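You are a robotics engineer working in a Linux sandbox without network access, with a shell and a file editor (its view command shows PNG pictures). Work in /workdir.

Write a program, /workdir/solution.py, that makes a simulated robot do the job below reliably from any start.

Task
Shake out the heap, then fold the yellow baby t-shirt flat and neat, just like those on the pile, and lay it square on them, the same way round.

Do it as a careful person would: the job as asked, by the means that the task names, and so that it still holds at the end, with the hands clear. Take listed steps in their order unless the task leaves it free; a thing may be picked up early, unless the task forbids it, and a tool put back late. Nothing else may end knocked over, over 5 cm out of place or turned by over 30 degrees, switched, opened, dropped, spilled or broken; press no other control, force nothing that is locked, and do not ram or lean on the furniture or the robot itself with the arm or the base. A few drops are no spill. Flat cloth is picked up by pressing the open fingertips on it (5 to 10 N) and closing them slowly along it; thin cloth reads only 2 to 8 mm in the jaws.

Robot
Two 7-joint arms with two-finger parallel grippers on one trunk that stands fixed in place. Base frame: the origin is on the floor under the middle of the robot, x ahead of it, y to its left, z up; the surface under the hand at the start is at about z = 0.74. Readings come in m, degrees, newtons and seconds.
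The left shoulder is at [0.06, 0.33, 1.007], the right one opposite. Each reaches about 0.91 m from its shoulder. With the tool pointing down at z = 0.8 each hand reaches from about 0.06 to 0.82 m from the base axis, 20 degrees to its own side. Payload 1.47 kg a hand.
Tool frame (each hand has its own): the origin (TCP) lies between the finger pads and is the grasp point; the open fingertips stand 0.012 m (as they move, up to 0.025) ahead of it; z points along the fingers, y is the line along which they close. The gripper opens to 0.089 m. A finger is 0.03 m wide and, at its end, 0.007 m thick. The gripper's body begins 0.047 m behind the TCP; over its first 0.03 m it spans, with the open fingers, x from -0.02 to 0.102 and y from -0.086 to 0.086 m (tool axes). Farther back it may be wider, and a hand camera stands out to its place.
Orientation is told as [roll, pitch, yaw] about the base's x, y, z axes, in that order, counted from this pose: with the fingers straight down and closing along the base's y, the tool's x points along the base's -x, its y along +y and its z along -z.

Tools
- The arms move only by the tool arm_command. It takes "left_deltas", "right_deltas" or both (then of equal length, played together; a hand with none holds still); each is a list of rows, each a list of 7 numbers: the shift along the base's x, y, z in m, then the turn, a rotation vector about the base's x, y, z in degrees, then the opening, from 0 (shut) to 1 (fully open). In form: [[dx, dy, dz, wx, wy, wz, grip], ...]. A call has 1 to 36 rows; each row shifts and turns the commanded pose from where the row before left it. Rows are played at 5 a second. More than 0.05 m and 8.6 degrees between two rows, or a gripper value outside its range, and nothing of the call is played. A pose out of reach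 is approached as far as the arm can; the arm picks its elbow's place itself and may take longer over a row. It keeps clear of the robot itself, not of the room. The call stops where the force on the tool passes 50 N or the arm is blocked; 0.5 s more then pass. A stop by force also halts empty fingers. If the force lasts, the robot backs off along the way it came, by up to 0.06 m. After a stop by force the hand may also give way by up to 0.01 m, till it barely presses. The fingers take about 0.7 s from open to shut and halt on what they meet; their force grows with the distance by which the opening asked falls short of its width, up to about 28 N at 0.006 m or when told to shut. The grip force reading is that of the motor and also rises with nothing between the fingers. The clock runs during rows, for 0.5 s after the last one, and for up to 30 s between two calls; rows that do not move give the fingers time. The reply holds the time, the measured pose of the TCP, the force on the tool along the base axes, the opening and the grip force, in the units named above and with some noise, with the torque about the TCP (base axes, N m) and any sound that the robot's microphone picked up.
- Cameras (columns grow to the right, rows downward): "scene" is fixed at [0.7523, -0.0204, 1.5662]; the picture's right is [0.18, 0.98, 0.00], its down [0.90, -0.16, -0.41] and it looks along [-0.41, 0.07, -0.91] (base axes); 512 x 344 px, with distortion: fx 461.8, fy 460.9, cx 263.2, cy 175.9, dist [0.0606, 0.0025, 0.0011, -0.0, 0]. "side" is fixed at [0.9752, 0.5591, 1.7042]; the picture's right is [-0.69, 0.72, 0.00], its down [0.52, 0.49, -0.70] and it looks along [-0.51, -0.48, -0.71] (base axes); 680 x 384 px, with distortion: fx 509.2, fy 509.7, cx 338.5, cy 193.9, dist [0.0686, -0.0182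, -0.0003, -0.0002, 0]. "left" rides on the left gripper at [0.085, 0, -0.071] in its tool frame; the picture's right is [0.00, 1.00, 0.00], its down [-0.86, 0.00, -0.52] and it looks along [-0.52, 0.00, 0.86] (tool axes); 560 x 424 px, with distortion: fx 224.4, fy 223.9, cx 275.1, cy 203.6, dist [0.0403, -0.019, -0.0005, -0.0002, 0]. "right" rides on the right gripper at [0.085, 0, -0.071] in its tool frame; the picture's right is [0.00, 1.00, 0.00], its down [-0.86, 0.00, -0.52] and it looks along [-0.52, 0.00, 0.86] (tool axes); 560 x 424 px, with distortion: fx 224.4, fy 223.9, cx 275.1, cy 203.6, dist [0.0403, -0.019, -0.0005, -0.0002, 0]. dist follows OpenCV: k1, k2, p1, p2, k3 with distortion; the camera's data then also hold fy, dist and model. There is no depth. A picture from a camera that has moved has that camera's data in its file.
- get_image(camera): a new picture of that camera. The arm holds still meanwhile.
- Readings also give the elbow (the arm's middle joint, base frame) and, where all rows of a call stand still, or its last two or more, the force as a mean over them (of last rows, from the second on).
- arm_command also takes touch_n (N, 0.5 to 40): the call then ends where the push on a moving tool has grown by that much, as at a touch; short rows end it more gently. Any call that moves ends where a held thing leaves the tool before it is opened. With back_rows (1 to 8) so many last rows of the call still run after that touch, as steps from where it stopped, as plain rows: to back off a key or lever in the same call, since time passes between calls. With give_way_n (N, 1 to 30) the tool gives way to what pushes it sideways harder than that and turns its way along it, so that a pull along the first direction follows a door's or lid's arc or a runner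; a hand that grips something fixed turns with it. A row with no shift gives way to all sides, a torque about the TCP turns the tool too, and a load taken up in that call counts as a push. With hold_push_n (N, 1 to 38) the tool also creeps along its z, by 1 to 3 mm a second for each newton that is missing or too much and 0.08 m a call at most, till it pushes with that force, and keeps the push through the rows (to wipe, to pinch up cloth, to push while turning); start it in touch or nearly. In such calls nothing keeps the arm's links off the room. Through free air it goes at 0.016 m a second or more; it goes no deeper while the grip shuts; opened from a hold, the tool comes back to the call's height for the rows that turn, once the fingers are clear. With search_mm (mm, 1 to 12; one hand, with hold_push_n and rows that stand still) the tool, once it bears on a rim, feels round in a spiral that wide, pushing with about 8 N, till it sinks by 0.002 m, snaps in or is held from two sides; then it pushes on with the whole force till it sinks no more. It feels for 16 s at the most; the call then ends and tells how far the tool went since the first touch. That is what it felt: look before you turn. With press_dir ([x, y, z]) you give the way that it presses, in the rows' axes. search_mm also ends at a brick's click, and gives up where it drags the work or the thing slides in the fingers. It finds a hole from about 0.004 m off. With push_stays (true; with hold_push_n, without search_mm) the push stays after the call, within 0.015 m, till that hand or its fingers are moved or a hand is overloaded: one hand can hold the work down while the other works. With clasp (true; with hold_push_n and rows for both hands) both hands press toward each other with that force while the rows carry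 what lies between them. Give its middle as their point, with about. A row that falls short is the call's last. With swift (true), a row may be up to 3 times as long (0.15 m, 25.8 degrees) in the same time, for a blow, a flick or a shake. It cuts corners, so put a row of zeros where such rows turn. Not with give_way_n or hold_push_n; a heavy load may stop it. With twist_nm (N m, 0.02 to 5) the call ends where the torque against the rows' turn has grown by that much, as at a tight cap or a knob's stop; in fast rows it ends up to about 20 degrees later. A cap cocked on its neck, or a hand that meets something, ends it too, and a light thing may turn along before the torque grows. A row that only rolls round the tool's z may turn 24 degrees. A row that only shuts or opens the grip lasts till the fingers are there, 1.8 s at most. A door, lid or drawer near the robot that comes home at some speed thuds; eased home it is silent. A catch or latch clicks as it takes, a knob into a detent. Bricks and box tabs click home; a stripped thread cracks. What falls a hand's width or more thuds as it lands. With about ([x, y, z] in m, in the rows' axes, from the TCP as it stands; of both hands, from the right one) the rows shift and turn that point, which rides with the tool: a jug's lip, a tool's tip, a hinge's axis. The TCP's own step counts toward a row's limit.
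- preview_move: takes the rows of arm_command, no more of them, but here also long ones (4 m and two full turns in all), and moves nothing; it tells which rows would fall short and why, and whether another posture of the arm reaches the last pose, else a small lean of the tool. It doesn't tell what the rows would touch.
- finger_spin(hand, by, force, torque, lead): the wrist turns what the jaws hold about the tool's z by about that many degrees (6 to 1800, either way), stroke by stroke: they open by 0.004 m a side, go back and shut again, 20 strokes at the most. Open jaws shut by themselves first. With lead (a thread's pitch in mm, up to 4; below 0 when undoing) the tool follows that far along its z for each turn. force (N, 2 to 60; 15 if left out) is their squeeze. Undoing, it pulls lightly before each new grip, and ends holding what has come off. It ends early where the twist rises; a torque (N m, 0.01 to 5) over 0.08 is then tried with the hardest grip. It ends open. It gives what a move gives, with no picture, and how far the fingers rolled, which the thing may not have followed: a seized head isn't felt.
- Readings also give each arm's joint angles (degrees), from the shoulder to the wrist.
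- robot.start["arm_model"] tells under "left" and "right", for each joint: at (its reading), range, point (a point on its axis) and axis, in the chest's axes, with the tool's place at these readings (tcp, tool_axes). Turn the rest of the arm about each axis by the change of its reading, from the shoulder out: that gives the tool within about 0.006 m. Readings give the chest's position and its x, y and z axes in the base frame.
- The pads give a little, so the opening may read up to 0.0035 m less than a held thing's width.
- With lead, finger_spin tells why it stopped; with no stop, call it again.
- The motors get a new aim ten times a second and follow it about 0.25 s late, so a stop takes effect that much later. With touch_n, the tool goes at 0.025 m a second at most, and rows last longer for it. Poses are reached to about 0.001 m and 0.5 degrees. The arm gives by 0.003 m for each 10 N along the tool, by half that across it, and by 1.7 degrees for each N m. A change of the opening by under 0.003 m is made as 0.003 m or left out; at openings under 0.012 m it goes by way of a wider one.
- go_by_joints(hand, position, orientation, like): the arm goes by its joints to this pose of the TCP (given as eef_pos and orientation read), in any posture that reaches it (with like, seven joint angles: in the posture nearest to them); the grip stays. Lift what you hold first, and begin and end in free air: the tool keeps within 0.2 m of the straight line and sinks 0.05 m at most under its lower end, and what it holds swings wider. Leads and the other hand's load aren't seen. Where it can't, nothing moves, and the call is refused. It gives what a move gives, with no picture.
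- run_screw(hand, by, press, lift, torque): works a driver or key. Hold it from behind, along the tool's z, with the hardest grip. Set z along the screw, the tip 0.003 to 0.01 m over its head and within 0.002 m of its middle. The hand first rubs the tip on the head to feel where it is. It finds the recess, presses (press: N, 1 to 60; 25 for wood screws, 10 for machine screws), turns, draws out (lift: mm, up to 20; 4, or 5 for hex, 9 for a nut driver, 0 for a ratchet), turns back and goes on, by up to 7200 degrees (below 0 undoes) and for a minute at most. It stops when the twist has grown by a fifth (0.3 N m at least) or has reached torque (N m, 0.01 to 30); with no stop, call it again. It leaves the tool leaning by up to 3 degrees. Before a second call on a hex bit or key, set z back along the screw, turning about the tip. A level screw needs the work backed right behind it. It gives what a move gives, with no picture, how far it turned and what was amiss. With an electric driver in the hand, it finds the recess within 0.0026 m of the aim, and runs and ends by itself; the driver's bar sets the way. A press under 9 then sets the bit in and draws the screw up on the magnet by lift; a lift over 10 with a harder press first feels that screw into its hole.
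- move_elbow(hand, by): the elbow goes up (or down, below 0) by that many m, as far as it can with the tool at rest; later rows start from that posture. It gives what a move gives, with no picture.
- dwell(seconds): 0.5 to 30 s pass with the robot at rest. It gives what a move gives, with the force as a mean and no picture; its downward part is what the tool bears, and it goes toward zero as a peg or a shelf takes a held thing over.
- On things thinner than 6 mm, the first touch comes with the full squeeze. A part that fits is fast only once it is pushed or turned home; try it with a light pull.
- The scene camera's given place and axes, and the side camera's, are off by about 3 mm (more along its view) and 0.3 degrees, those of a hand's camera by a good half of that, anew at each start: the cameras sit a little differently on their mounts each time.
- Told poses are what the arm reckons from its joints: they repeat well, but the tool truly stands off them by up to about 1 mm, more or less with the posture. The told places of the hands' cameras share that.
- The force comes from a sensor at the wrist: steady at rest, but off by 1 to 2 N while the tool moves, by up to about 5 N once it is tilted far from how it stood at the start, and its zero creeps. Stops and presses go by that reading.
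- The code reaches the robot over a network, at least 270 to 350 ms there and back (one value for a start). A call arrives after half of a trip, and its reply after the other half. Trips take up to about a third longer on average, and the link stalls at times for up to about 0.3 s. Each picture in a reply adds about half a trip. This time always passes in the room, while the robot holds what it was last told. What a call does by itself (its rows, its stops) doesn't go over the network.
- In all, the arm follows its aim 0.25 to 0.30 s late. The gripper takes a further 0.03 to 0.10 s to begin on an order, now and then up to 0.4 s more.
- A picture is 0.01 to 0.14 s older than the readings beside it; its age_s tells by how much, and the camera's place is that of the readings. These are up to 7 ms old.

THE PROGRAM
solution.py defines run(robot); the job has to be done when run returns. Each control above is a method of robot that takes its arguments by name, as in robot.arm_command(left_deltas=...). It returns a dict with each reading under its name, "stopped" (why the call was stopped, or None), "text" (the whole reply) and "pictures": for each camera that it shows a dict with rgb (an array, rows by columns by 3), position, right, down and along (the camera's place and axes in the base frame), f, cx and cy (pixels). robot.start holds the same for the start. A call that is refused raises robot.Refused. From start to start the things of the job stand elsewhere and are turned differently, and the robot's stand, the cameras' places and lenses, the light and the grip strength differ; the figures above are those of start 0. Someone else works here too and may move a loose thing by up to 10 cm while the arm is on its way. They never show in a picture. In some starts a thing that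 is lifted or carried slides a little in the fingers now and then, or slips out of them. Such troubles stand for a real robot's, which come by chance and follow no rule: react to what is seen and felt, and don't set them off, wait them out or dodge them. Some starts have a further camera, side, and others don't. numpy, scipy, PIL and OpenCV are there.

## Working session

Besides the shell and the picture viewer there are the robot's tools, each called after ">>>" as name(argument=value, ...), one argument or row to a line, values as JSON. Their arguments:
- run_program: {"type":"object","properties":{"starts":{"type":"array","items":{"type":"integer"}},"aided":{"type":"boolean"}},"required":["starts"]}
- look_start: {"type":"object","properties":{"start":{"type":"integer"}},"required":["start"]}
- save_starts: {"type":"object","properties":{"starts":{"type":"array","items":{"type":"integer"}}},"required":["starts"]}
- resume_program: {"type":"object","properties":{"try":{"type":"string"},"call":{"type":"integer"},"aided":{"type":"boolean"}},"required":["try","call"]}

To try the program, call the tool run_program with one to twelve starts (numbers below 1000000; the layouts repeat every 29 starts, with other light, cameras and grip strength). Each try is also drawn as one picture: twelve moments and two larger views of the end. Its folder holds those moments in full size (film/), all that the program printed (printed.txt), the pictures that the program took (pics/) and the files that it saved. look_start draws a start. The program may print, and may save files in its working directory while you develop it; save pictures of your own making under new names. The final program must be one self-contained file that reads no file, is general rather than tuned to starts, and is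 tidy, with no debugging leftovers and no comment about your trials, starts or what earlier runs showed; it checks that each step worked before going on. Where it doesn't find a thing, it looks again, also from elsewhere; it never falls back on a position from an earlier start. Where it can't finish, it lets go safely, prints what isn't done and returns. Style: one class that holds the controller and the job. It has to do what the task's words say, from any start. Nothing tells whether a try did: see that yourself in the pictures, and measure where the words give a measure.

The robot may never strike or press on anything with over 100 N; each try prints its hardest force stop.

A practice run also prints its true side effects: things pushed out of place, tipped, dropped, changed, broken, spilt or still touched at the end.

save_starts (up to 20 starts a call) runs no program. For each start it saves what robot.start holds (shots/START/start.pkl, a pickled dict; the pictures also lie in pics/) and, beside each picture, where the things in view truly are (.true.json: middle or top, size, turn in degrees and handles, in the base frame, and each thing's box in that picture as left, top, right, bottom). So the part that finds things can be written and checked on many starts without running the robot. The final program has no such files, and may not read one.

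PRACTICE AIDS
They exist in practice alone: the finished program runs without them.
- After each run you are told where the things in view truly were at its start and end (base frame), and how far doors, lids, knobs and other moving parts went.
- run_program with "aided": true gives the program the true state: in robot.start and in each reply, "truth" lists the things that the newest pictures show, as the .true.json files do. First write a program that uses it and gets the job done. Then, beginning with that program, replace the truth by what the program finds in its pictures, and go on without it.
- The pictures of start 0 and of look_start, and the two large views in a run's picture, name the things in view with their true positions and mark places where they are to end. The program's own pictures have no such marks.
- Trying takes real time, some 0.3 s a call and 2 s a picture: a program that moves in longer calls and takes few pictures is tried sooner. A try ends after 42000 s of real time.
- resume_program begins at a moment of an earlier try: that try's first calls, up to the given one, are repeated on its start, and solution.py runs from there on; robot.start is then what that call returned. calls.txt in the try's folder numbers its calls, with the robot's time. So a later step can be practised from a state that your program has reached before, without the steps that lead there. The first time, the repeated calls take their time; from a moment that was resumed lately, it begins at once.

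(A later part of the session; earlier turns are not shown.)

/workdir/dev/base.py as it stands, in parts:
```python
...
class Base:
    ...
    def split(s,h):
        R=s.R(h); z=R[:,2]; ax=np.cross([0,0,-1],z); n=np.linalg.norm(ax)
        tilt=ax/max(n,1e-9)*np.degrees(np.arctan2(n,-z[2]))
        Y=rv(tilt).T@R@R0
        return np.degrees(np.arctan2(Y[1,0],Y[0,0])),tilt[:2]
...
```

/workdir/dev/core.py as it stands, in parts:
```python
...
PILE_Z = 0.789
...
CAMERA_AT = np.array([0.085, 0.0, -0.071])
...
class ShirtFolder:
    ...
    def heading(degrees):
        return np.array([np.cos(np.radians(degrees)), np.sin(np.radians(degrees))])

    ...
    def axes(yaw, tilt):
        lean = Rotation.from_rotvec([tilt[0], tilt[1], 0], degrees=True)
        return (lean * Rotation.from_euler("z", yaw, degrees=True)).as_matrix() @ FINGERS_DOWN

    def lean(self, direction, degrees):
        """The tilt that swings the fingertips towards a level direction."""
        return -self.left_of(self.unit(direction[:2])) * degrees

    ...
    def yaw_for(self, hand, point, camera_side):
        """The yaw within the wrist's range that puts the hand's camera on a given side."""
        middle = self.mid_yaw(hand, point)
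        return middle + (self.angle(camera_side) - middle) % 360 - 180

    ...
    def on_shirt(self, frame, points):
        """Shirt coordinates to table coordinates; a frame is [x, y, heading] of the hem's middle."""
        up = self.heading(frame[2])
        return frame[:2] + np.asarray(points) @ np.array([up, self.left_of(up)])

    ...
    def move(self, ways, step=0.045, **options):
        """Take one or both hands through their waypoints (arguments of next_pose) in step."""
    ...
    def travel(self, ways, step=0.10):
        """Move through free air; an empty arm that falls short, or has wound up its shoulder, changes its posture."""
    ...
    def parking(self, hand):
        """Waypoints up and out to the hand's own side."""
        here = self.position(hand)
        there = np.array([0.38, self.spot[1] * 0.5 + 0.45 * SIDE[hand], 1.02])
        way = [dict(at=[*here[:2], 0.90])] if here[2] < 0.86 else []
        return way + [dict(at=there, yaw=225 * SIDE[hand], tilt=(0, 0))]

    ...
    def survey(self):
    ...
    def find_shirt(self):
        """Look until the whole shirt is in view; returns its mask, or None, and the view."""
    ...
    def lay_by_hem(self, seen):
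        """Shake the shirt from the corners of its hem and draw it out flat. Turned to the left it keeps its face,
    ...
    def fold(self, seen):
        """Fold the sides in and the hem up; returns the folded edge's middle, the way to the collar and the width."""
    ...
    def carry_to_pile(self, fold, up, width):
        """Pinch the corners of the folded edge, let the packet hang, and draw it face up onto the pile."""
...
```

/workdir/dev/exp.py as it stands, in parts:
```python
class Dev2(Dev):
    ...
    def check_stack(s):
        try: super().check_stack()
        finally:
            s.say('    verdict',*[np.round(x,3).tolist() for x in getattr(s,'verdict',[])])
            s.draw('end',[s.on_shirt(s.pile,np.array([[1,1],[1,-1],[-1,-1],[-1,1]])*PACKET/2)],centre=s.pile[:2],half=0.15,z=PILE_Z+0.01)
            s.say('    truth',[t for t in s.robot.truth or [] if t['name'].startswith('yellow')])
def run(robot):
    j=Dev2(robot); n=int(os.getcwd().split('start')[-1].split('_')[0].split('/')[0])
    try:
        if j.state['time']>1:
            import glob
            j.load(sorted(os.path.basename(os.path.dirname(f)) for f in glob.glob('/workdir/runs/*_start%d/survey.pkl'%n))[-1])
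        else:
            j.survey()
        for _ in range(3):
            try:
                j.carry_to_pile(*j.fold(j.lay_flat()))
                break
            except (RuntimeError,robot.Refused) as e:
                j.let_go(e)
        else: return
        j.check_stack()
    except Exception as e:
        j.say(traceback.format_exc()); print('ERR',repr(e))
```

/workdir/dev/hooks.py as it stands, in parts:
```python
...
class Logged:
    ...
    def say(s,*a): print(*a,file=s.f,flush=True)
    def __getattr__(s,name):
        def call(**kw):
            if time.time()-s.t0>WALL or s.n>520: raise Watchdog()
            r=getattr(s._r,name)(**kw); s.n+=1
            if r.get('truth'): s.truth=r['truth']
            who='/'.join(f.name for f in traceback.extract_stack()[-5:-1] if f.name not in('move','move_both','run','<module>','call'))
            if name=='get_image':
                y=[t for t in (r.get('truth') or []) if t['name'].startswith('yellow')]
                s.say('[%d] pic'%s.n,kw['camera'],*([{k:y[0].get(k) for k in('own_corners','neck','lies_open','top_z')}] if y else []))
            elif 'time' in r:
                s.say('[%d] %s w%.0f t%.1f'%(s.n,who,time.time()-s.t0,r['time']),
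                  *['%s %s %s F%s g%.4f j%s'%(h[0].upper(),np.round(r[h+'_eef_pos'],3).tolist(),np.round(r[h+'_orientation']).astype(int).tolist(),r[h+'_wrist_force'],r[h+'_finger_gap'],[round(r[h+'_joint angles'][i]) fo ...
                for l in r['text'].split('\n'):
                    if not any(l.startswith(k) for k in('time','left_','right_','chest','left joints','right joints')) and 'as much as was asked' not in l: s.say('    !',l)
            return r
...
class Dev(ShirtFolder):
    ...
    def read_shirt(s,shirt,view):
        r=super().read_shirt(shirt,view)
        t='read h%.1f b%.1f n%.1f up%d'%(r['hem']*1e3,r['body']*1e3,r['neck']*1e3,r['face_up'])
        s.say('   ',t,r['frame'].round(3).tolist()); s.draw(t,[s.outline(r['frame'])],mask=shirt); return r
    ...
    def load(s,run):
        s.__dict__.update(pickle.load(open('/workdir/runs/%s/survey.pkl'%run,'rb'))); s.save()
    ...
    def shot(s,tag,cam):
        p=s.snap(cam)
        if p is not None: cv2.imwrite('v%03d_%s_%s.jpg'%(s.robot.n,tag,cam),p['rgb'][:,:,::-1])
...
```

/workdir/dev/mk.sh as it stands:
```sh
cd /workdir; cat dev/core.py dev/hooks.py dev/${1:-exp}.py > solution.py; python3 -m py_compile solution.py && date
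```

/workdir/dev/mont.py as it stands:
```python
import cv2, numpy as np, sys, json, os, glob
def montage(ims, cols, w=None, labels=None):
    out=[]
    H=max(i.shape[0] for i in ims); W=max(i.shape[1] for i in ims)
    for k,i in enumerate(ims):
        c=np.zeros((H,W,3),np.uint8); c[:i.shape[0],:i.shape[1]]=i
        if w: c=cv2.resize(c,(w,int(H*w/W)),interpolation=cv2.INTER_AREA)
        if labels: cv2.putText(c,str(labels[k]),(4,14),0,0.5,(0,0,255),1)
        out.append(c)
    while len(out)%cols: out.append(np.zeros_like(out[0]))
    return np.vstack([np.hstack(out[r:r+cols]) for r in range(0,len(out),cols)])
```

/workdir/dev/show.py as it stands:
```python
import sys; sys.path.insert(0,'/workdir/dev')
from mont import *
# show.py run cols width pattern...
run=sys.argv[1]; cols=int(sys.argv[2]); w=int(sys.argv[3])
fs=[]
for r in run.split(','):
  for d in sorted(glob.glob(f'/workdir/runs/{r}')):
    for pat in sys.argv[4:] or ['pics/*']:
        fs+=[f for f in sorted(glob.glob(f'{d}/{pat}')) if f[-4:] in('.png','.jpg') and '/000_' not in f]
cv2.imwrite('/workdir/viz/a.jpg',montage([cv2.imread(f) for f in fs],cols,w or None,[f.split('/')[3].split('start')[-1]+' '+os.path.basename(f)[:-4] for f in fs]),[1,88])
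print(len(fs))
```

View /workdir/viz/a.jpg

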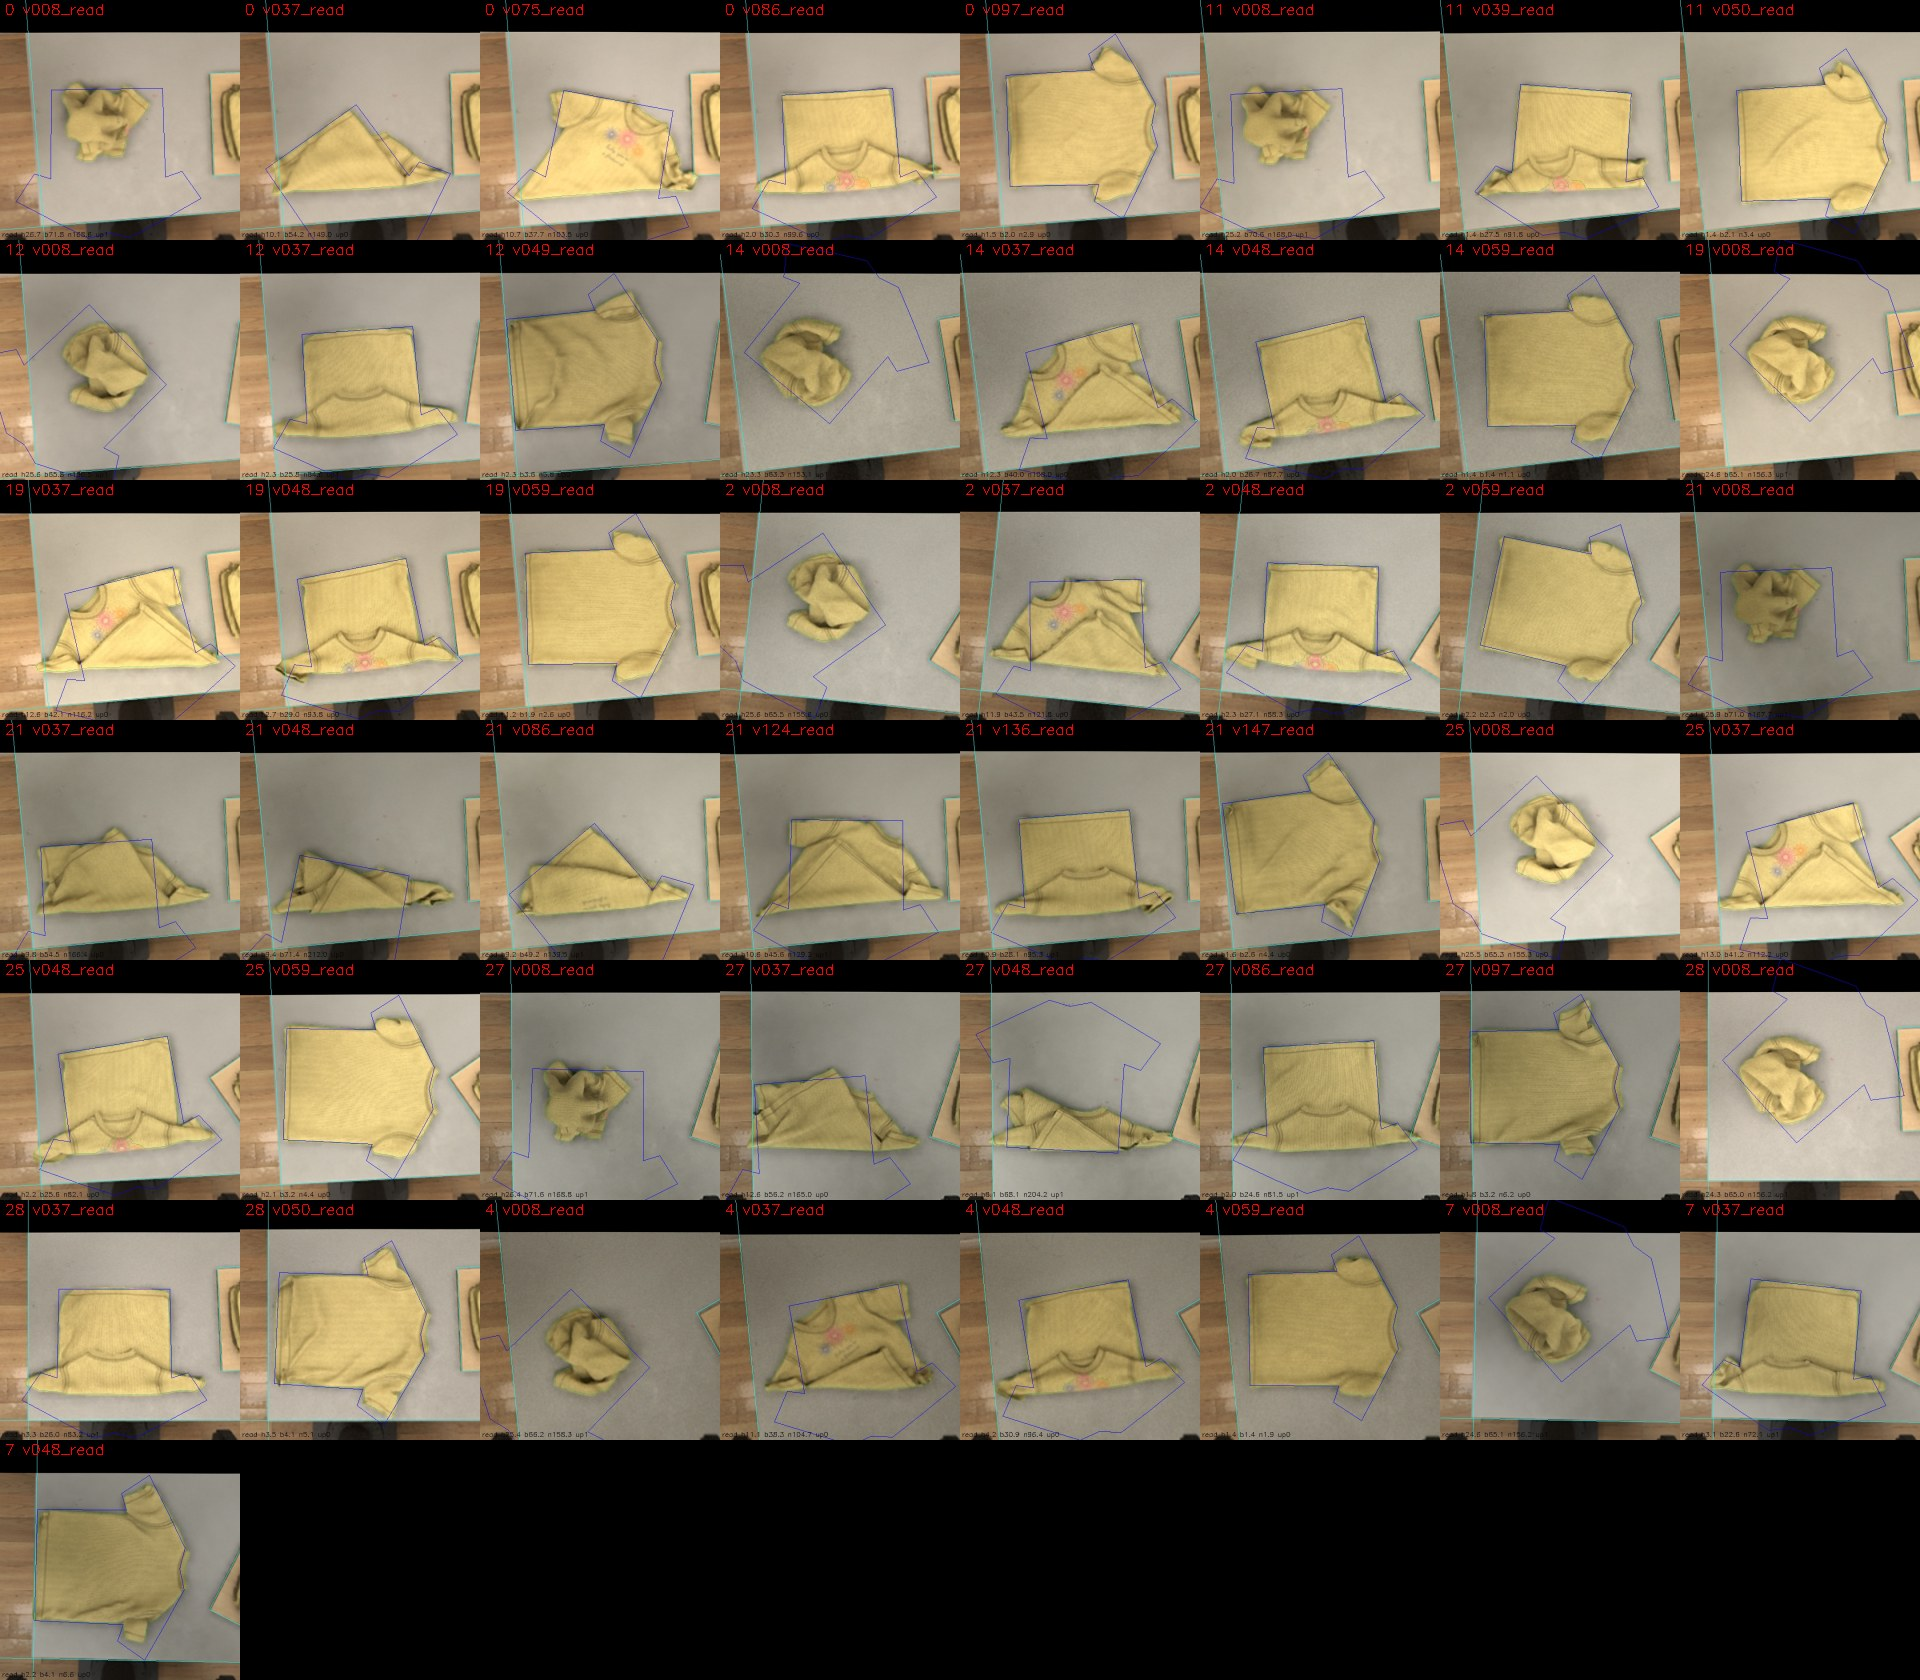

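```bash
cd /workdir; sed -i "s/for k in('own_corners','neck','lies_open','top_z')/for k in('centre','own_corners','neck','lies_open','top_z')/" dev/hooks.py
python3 - <<'E'
s=open('dev/exp.py').read()
s=s[:s.index('def run(robot)')]+'''    def profile(s,tag,p,z):
        # side view with the left hand's camera, from the left and low down
        d=np.array([0.,1.])
        tilt=s.lean(-d,38); yaw=s.yaw_for('left',p+0.2*d,d)
        at=np.array([*(p+0.24*d),z+0.04])-s.axes(yaw,tilt)@CAMERA_AT
        tilt=s.lean(-d,48); at=np.array([*(p+0.16*d),z+0.035])
        s.travel({'left':[dict(at=at+[0,0,.08],yaw=yaw,tilt=tilt,grip=1.0),dict(at=at),{}],'right':s.parking('right')}); s.shot(tag,'left')
        s.move({'left':[dict(by=[0,0,0.1])]})
    def pat(s):
        way=s.heading(s.pile[2])
        for u,v in ((0.0,0.0),(-0.03,0.015),(-0.06,-0.015),(-0.06,0.02)):
            p=s.on_shirt(s.pile,(u,v))
            s.travel({'right':[dict(tips=np.array([*p,PILE_Z+0.06]),yaw=s.yaw_for('right',p,way),tilt=(0,0),grip=0.8)]})
            s.move({'right':[dict(by=[0,0,-0.065])]},touch_n=8)
            s.move({'right':[dict(tips=np.array([*p,PILE_Z+0.06]))]})
def run(robot):
    j=Dev2(robot); n=int(os.getcwd().split('start')[-1].split('_')[0].split('/')[0])
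    try:
        j.load('022_start%d'%n)
        j.lay_by_hem(j.read_shirt(*j.find_shirt()))
        f=j.fold(j.read_shirt(*j.find_shirt()))
        j.carry_to_pile(*f)
        j.check_stack()
        j.profile('prof',j.pile[:2],PILE_Z)
        j.pat()
        j.check_stack()
        j.profile('prof',j.pile[:2],PILE_Z)
    except Exception as e:
        j.say(traceback.format_exc()); print('ERR',repr(e))
'''
open('dev/exp2.py','w').write(s)
E
sh dev/mk.sh exp2
```

```text
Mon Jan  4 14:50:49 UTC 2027
```

>>> resume_program(
  try="022_start7",
  call=48,
  aided=true,
)

```text
start 7: the program ran to its end; ended at 319 s after 79 calls; force stops 0; side effects: none; picture: runs/023_start7/film.png
truly, at the start (base frame, m): yellow baby t-shirt middle [0.566, 0.022, 0.762], its own corners (two of the hem, then the upper outer ends) [[0.538, -0.024, 0.742], [0.509, 0.036, 0.742], [0.538, 0.071, 0.741], [0.631, -0.057, 0.741]], the middle of its top edge [0.559, 0.051, 0.77], 28% lying open; folded baby t-shirt middle [0.498, -0.354, 0.779], turned -115.0 degrees; folded baby t-shirt middle [0.506, -0.358, 0.759], turned -118.0 degrees; display board middle [0.505, -0.352, 0.744], turned -117.0 degrees
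truly, at the end (base frame, m): yellow baby t-shirt middle [0.486, -0.35, 0.801], its own corners (two of the hem, then the upper outer ends) [[0.576, -0.336, 0.806], [0.512, -0.43, 0.793], [0.48, -0.395, 0.798], [0.504, -0.36, 0.802]], the middle of its top edge [0.571, -0.392, 0.791], 31% lying open; folded baby t-shirt middle [0.498, -0.354, 0.779], turned -116.0 degrees; folded baby t-shirt middle [0.506, -0.358, 0.759], turned -118.0 degrees; display board middle [0.505, -0.352, 0.744], turned -117.0 degrees
```

```bash
cd /workdir; grep -E "read|verdict|truth|fold u|pat|Error| pic " runs/023_start7/log.txt | sed "s/'own_corners.*'neck'/'neck'/" | cut -c1-230; python3 dev/show.py '023_*' 4 470 'v*_read.jpg' 'v*_fold.jpg' 'v*_end.jpg' 'v*prof*' 'v*hang*'
```

```text
[2] pic right {'centre': [0.542, 0.004, 0.745], 'neck': [0.537, -0.156, 0.742], 'lies_open': 0.89, 'top_z': 0.769}
    read h2.2 b4.1 n6.5 up0 [0.548, 0.18, 268.393]
[14] pic right {'centre': [0.539, -0.004, 0.745], 'neck': [0.538, -0.162, 0.742], 'lies_open': 0.9, 'top_z': 0.77}
[16] pic left {'centre': [0.539, -0.004, 0.745], 'neck': [0.538, -0.162, 0.742], 'lies_open': 0.9, 'top_z': 0.77}
    read h1.1 b2.1 n4.2 up0 [0.549, 0.168, 266.475]
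[23] pic left {'centre': [0.555, -0.003, 0.747], 'neck': [0.536, -0.16, 0.742], 'lies_open': 0.75, 'top_z': 0.77}
[26] pic left {'centre': [0.556, -0.003, 0.746], 'neck': [0.538, -0.161, 0.742], 'lies_open': 0.75, 'top_z': 0.77}
    fold u -0.002 0.327 size [0.329 0.245] fill 0.90 widths [[-0.084, 0.123], [-0.088, 0.126], [-0.083, 0.167], [-0.084, 0.151]]
[33] pic left {'centre': [0.54, -0.002, 0.747], 'neck': [0.54, -0.159, 0.742], 'lies_open': 0.58, 'top_z': 0.78}
[36] pic left {'centre': [0.537, -0.002, 0.748], 'neck': [0.538, -0.161, 0.742], 'lies_open': 0.57, 'top_z': 0.785}
[40] pic left {'centre': [0.533, -0.002, 0.748], 'neck': [0.531, -0.16, 0.742], 'lies_open': 0.58, 'top_z': 0.785}
    fold u -0.007 0.326 size [0.334 0.167] fill 0.99 widths [[-0.083, 0.074], [-0.093, 0.078], [-0.091, 0.075], [-0.096, 0.073]]
[48] pic right {'centre': [0.526, -0.071, 0.752], 'neck': [0.531, -0.153, 0.742], 'lies_open': 0.29, 'top_z': 0.777}
    fold u 0.167 0.329 size [0.162 0.164] fill 0.98 widths [[-0.092, 0.075], [-0.094, 0.071], [-0.093, 0.071], [-0.092, 0.071]]
[50] pic right {'centre': [0.526, -0.071, 0.752], 'neck': [0.531, -0.153, 0.742], 'lies_open': 0.29, 'top_z': 0.777}
[55] pic right {'centre': [0.581, -0.395, 0.92], 'neck': [0.605, -0.405, 0.828], 'lies_open': 0.11, 'top_z': 0.996}
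[59] pic right {'centre': [0.486, -0.351, 0.803], 'neck': [0.569, -0.393, 0.791], 'lies_open': 0.29, 'top_z': 0.824}
    verdict [[-0.004, 0.009], [-0.002, -0.0]] [0.014, -0.007] 24.034
    truth [{'name': 'yellow baby t-shirt', 'centre': [0.486, -0.351, 0.803], 'corners': [[0.393, -0.387, 0.812], [0.534, -0.452, 0.797], [0.586, -0.327, 0.804], [0.462, -0.25, 0.808]], 'top_z': 0.824, 'neck': [0.569, -0.393, 0.791
[61] pic left {'centre': [0.486, -0.351, 0.803], 'neck': [0.569, -0.393, 0.791], 'lies_open': 0.29, 'top_z': 0.824}
[63] pat/travel w1152 t288.2 L [0.497, -0.193, 0.925] [0, -48, -90] F[-0.1, -0.1, 0.4] g0.0889 j[39, 6, 65, 83] R [0.496, -0.354, 0.874] [0, 0, 153] F[0.4, 0.0, 0.1] g0.0707 j[11, -14, 0, 24]
[64] pat w1178 t291.7 L [0.497, -0.193, 0.924] [0, -48, -90] F[-0.2, 0.0, 0.1] g0.0889 j[39, 6, 65, 83] R [0.498, -0.353, 0.818] [0, 0, 153] F[-0.9, 0.4, 3.8] g0.0711 j[11, -14, 3, 22]
[65] pat w1192 t292.9 L [0.497, -0.193, 0.924] [0, -48, -90] F[0.2, 0.0, -0.1] g0.0889 j[39, 6, 65, 83] R [0.495, -0.353, 0.872] [0, 0, 153] F[0.0, 0.0, -0.3] g0.0707 j[11, -14, 0, 24]
[66] pat/travel w1193 t293.9 L [0.497, -0.193, 0.924] [0, -48, -90] F[0.0, 0.3, 0.2] g0.0889 j[39, 6, 65, 83] R [0.477, -0.327, 0.875] [0, 0, 153] F[-0.5, 0.1, -0.1] g0.0707 j[12, -12, -1, 28]
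[67] pat w1218 t297.5 L [0.497, -0.192, 0.924] [0, -48, -90] F[0.1, 0.1, 0.2] g0.0889 j[39, 6, 65, 83] R [0.478, -0.326, 0.818] [0, 0, 153] F[-0.8, 0.0, 3.8] g0.0711 j[12, -12, 2, 26]
[68] pat w1236 t298.7 L [0.497, -0.193, 0.924] [0, -48, -90] F[0.1, 0.2, 0.1] g0.0889 j[39, 6, 65, 83] R [0.475, -0.326, 0.872] [0, 0, 153] F[0.0, -0.4, -0.2] g0.0707 j[12, -12, -1, 28]
[69] pat/travel w1239 t299.7 L [0.498, -0.192, 0.925] [0, -48, -90] F[0.1, 0.0, 0.5] g0.0889 j[39, 6, 65, 83] R [0.436, -0.339, 0.874] [0, 0, 153] F[0.1, -0.2, -0.4] g0.0707 j[11, -12, -3, 28]
[70] pat w1266 t303.3 L [0.497, -0.193, 0.925] [0, -48, -90] F[0.1, 0.1, 0.2] g0.0889 j[39, 6, 65, 83] R [0.437, -0.339, 0.816] [0, 0, 153] F[-1.1, 0.3, 3.9] g0.0711 j[11, -12, -1, 26]
[71] pat w1278 t304.5 L [0.497, -0.193, 0.924] [0, -48, -90] F[0.1, 0.1, 0.0] g0.0889 j[39, 6, 65, 83] R [0.435, -0.34, 0.872] [0, 0, 153] F[0.2, 0.1, -0.4] g0.0707 j[10, -12, -3, 28]
[72] pat/travel w1280 t305.4 L [0.496, -0.193, 0.925] [0, -48, -90] F[-0.1, -0.1, 0.3] g0.0889 j[39, 6, 65, 83] R [0.453, -0.308, 0.874] [0, 0, 153] F[0.5, 0.2, -0.2] g0.0707 j[12, -9, -2, 31]
[73] pat w1306 t309.1 L [0.497, -0.193, 0.925] [0, -48, -90] F[0.0, 0.0, 0.3] g0.0889 j[39, 6, 65, 83] R [0.454, -0.308, 0.817] [0, 0, 153] F[-0.4, 0.3, 3.5] g0.0711 j[12, -9, 1, 29]
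[74] pat w1318 t310.3 L [0.497, -0.193, 0.924] [0, -48, -90] F[-0.3, 0.1, 0.3] g0.0889 j[39, 6, 65, 83] R [0.45, -0.309, 0.872] [0, 0, 153] F[-0.2, 0.1, -0.7] g0.0707 j[12, -9, -2, 31]
[76] pic right {'centre': [0.486, -0.35, 0.801], 'neck': [0.571, -0.392, 0.791], 'lies_open': 0.31, 'top_z': 0.823}
    verdict [[0.001, 0.008], [0.001, -0.0]] [0.013, -0.007] 23.883
    truth [{'name': 'yellow baby t-shirt', 'centre': [0.486, -0.35, 0.801], 'corners': [[0.388, -0.386, 0.803], [0.537, -0.451, 0.799], [0.587, -0.327, 0.805], [0.459, -0.247, 0.8]], 'top_z': 0.823, 'neck': [0.571, -0.392, 0.791]}
[78] pic left {'centre': [0.486, -0.35, 0.801], 'neck': [0.571, -0.392, 0.791], 'lies_open': 0.31, 'top_z': 0.823}
10
```

View /workdir/viz/a.jpg

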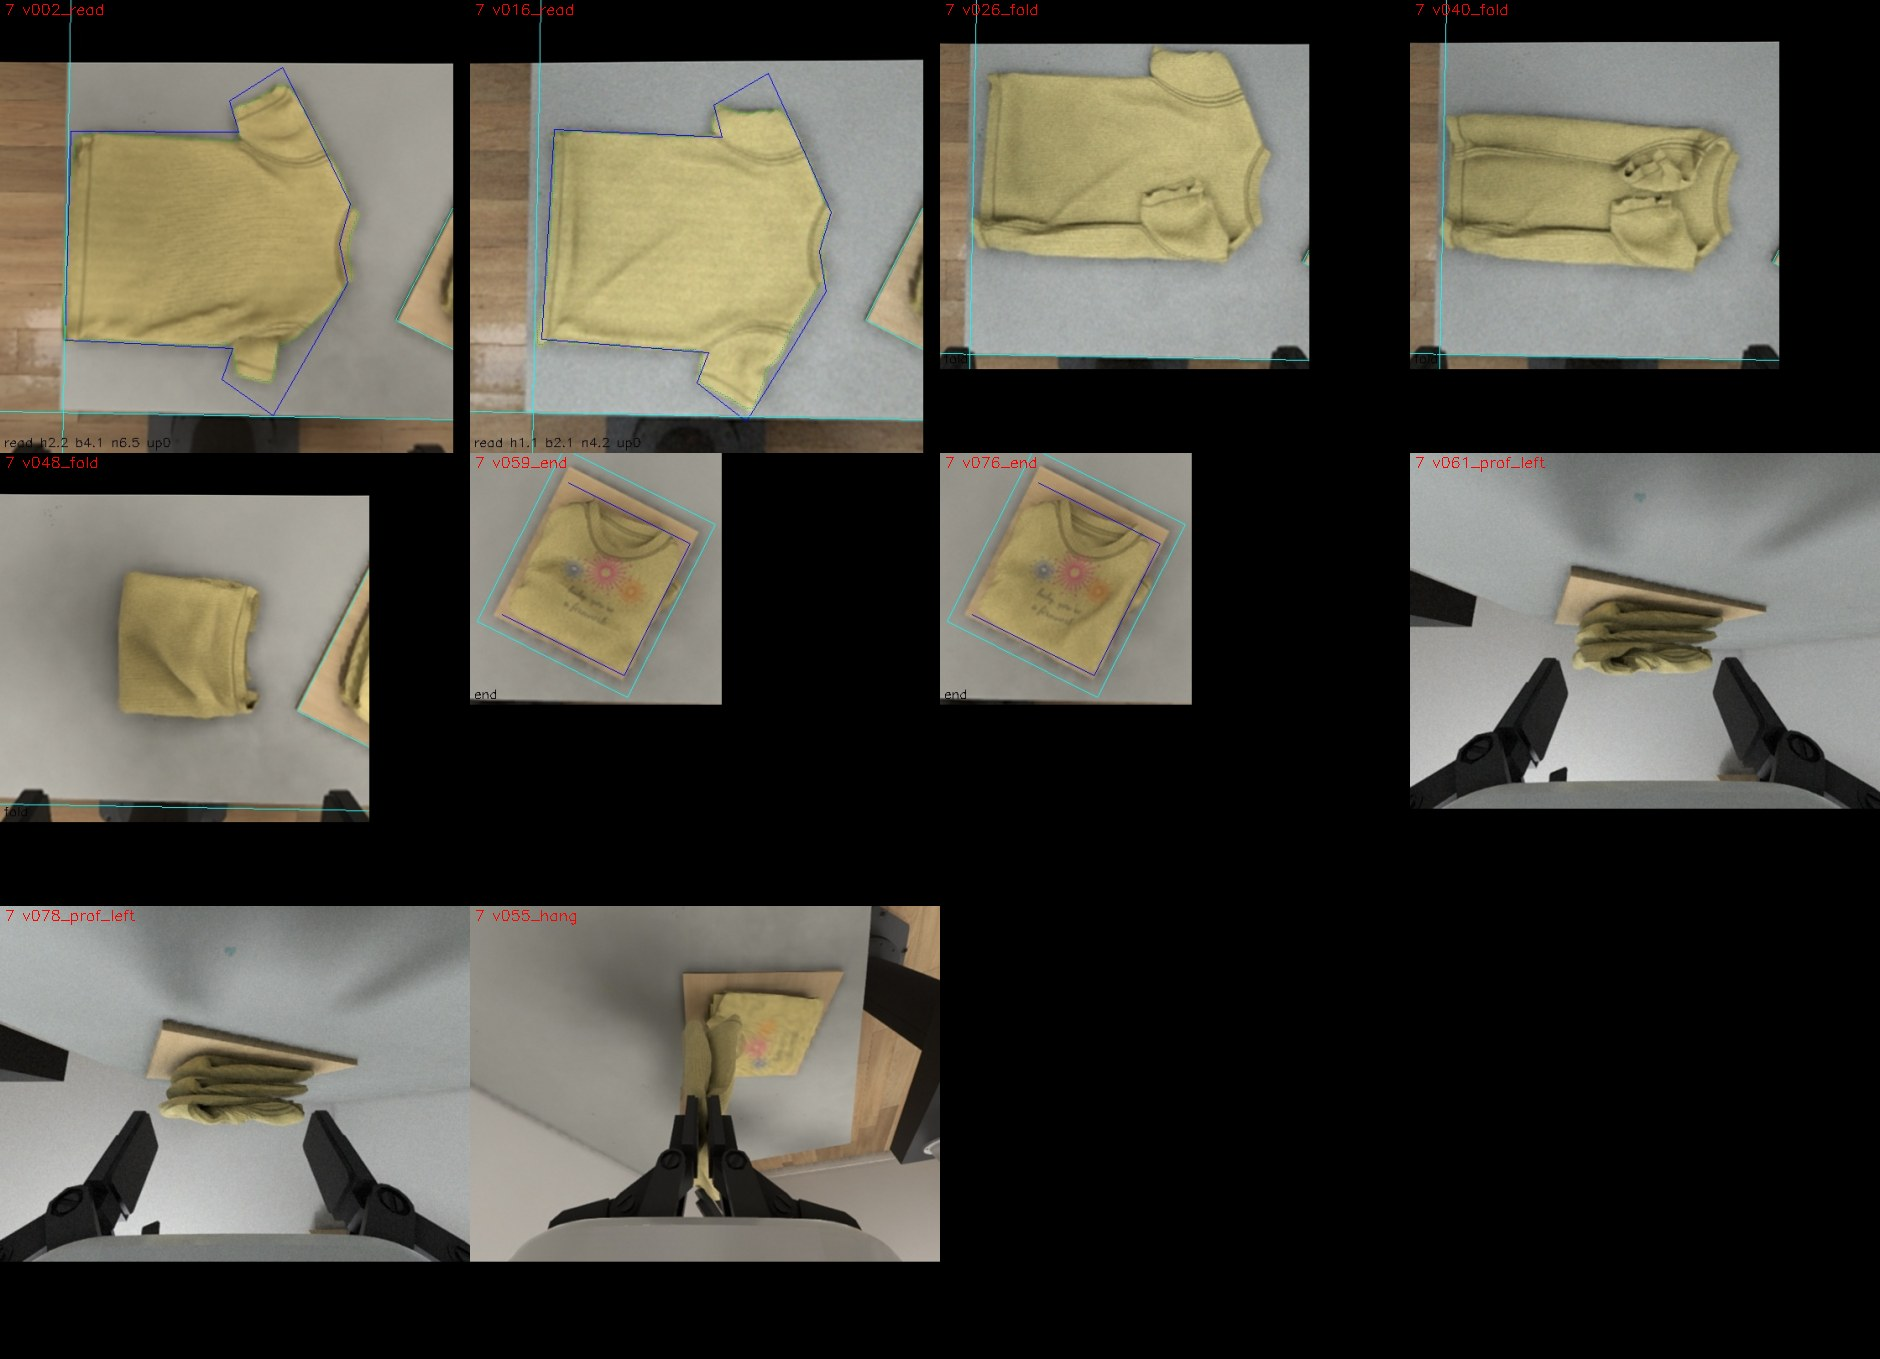

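```bash
cd /workdir; python3 - <<'E'
import cv2,numpy as np
d='runs/023_start7/'
a=[cv2.resize(cv2.imread(d+f)[130:290,170:450][::-1,::-1],None,fx=3,fy=3,interpolation=cv2.INTER_CUBIC) for f in('v061_prof_left.jpg','v078_prof_left.jpg')]
b=[cv2.resize(cv2.imread(d+f),(840,840),interpolation=cv2.INTER_CUBIC)[40:800] for f in('v059_end.jpg','v076_end.jpg')]
cv2.imwrite('viz/a.jpg',np.vstack([np.hstack(a),np.hstack(b)]))
E
```

```text
(no output)
```

View /workdir/viz/a.jpg

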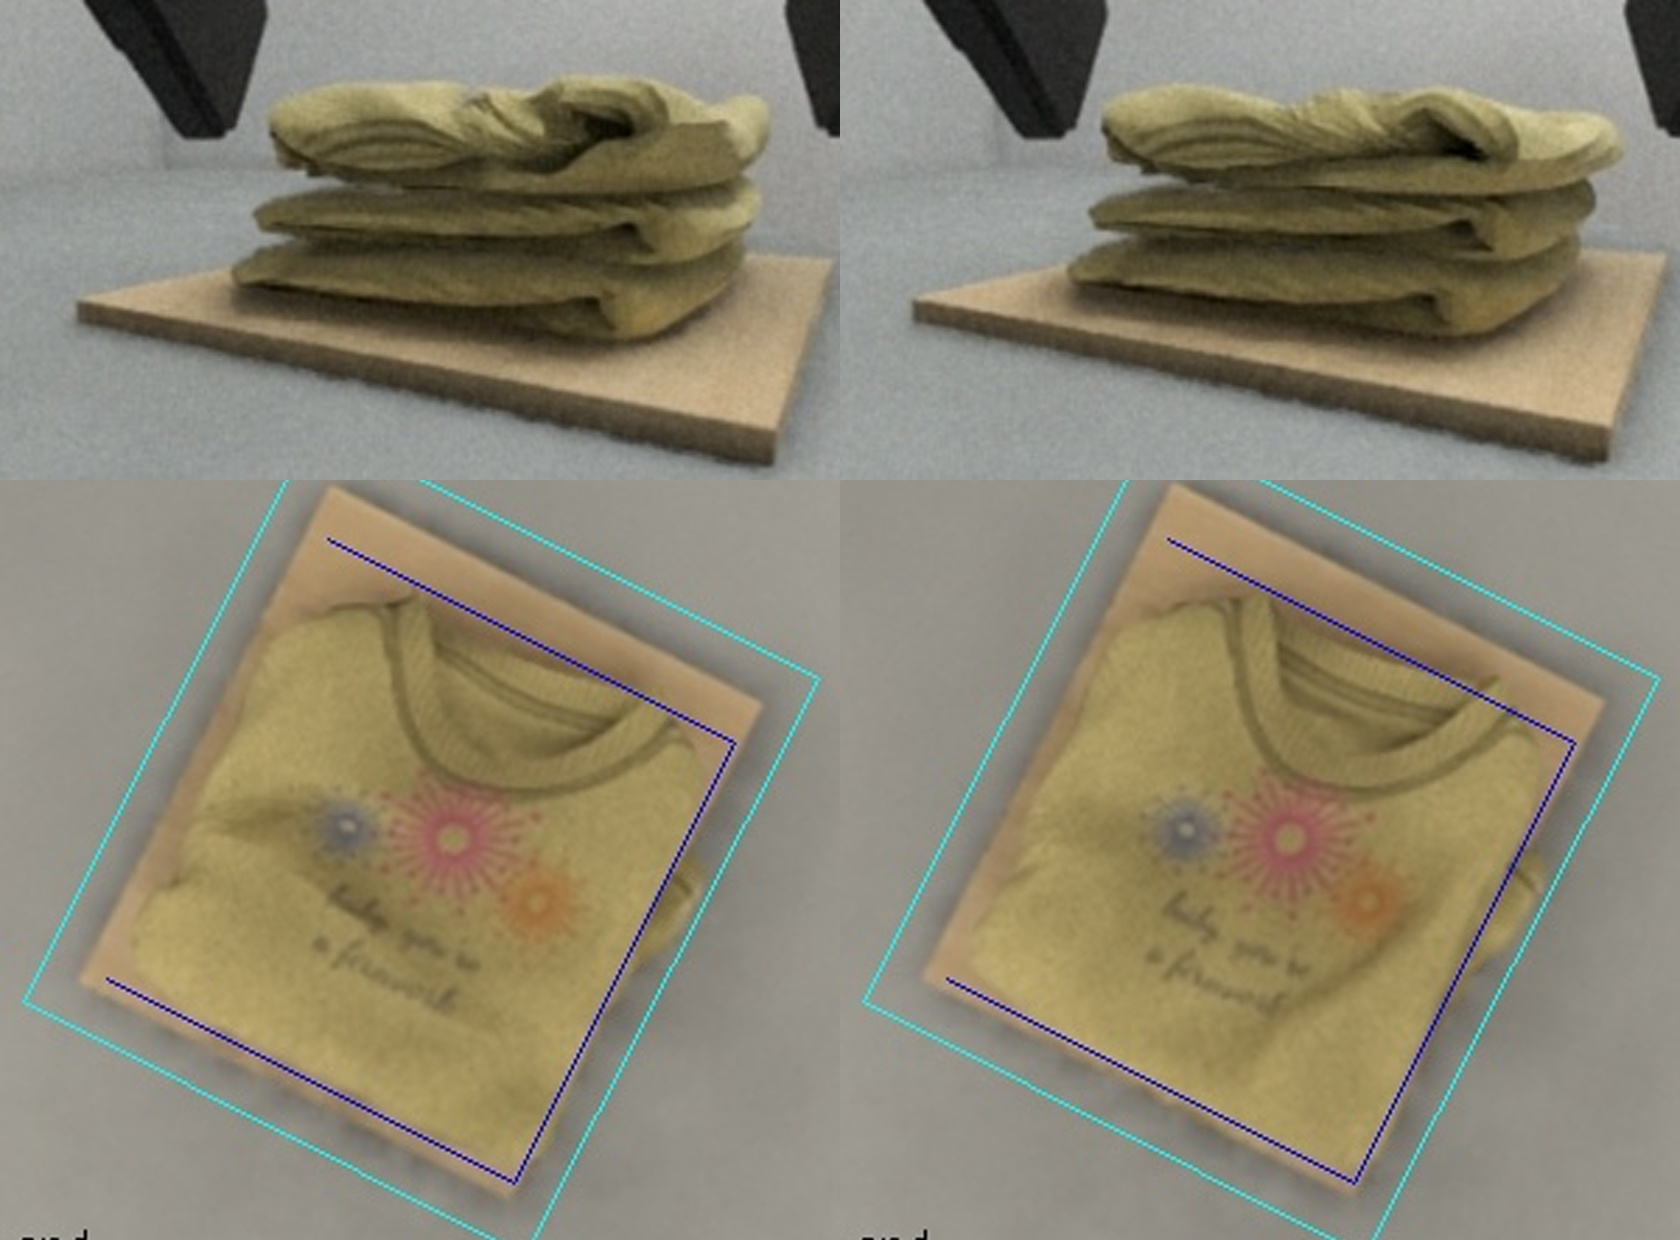

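```bash
cd /workdir; cat > dev/hem.py <<'E'
import sys,glob,re,ast,pickle,numpy as np
def fr(f,p):
    a=np.radians(f[2]); R=np.array([[np.cos(a),np.sin(a)],[-np.sin(a),np.cos(a)]]); p=np.array(p); return np.c_[(p[:,:2]-f[:2])@R.T,p[:,2]-.74]
for d in sorted(glob.glob('/workdir/runs/%s'%sys.argv[1])):
    L=open(d+'/log.txt').read().split('\n'); out=[]; last=None; pile=pickle.load(open(d+'/survey.pkl','rb'))['pile']; k=0
    for l in L:
        if '] pic' in l and '{' in l: last=ast.literal_eval(l[l.index('{'):])
        if l.startswith('    read'): F=np.array(ast.literal_eval(l[l.index('['):])); out=[]; k=0
        s=lambda f:' '.join('(%4d,%4d,%3d)'%tuple(q) for q in fr(f,last['own_corners'][:2])*1e3)
        if l.startswith('    fold u'):
            k+=1
            if k>1: out.append(s(F))
        if 'board fit' in l and last['top_z']>0.9: out.append('H'+s(pile)+' n(%d,%d,%d)'%tuple(fr(pile,[last['neck']])[0]*1e3))
        if 'verdict' in l: out.append('E'+s(pile)+' n(%d,%d)'%tuple(fr(pile,[last['neck']])[0,:2]*1e3)); break
    print('%3s'%d.split('start')[-1],' | '.join(out))
E
python3 dev/hem.py '02[23]_*'; python3 dev/show.py '022_*' 4 470 'v*hang*'
```

```text
  0 ( -10, -53, 17) (   0,  49, 19) | ( 346, -51,  3) ( 333,  46,  4) | H(  70,  57, 89) (  75, -42,103) n(103,16,83) | E(  48,  63, 57) (  44, -43, 53) n(84,14)
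 11 (   4, -49, 18) (   7,  43,  9) | ( 321, -48,  9) ( 331,  38,  5) | H(  74,  63,112) (  59, -42,103) n(123,16,80) | E(  49,  61, 61) (  34, -48, 56) n(93,2)
 12 (   5, -46,  8) (  15,  35,  7) | ( 325, -49, 30) ( 304,  39, 27) | H(  82,  35,100) (  58, -56,131) n(125,-19,89) | E(  50,  38, 65) (   7, -60, 51) n(81,-14)
 14 (  -4, -43, 12) (  -5,  39, 15) | ( 338, -46,  3) ( 339,  37,  8) | H(  83,  44, 97) (  77, -48, 92) n(97,2,87) | E(  48,  45, 63) (  58, -46, 56) n(89,-2)
 19 (   0, -42, 18) (   0,  39, 17) | ( 332, -54,  8) ( 330,  34, 12) | H(  75,  42,106) (  62, -47,103) n(86,8,84) | E(  38,  50, 59) (  46, -47, 53) n(86,4)
  2 (   5, -29, 17) (  -3,  35, 15) | ( 336, -36,  6) ( 333,  32,  7) | H(  85,  51,100) (  78, -53, 93) n(109,4,80) | E(  44,  47, 58) (  56, -56, 58) n(93,-2)
 21 (   6, -41, 16) (  21,  30,  9) | ( 332, -56, 12) ( 312,  11, 17) | H(  64,  51,108) (  67, -49,113) n(114,-6,82) | E(  29,  53, 56) (  43, -44, 55) n(91,-3)
 25 (   3, -47, 18) (   8,  25, 15) | ( 327, -60,  7) ( 325,  22, 10) | H(  73,  51,105) (  78, -42,106) n(103,2,77) | E(  44,  49, 56) (  49, -51, 61) n(87,0)
 27 (  10, -29, 15) (  10,  41, 15) | ( 337, -32, 18) ( 333,  31, 11) | H(  92,  41, 91) (  85, -54, 97) n(121,1,78) | E(  63,  49, 60) (  46, -58, 61) n(93,-6)
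 28 (  13, -36, 13) (  32,  63,  6) | ( 337, -44, 21) ( 298,  58, 15) | H(  84,  53, 98) (  51, -63,136) n(111,8,75) | E(  49,  57, 56) (   7, -68, 60) n(99,5)
  4 (  -2, -41, 11) (   0,  37, 15) | ( 338, -42,  5) ( 339,  35,  6) | H(  78,  56, 92) (  71, -62, 95) n(104,3,76) | E(  60,  54, 52) (  51, -82, 64) n(91,5)
  7 (   0, -34, 12) (   8,  33, 12) | ( 332, -40, 17) ( 313,  31, 12) | H(  83,  44, 92) (  69, -36,113) n(104,14,77) | E(  68,  50, 59) (  36, -36, 67) n(95,5)
  7 (   1, -45, 24) (   2,  28, 11) | ( 338, -62,  3) ( 329,  22,  6) | H( 100,  56, 89) (  84, -54, 97) n(120,2,87) | E(  60,  49, 68) (  48, -62, 54) n(82,-2)
12
```

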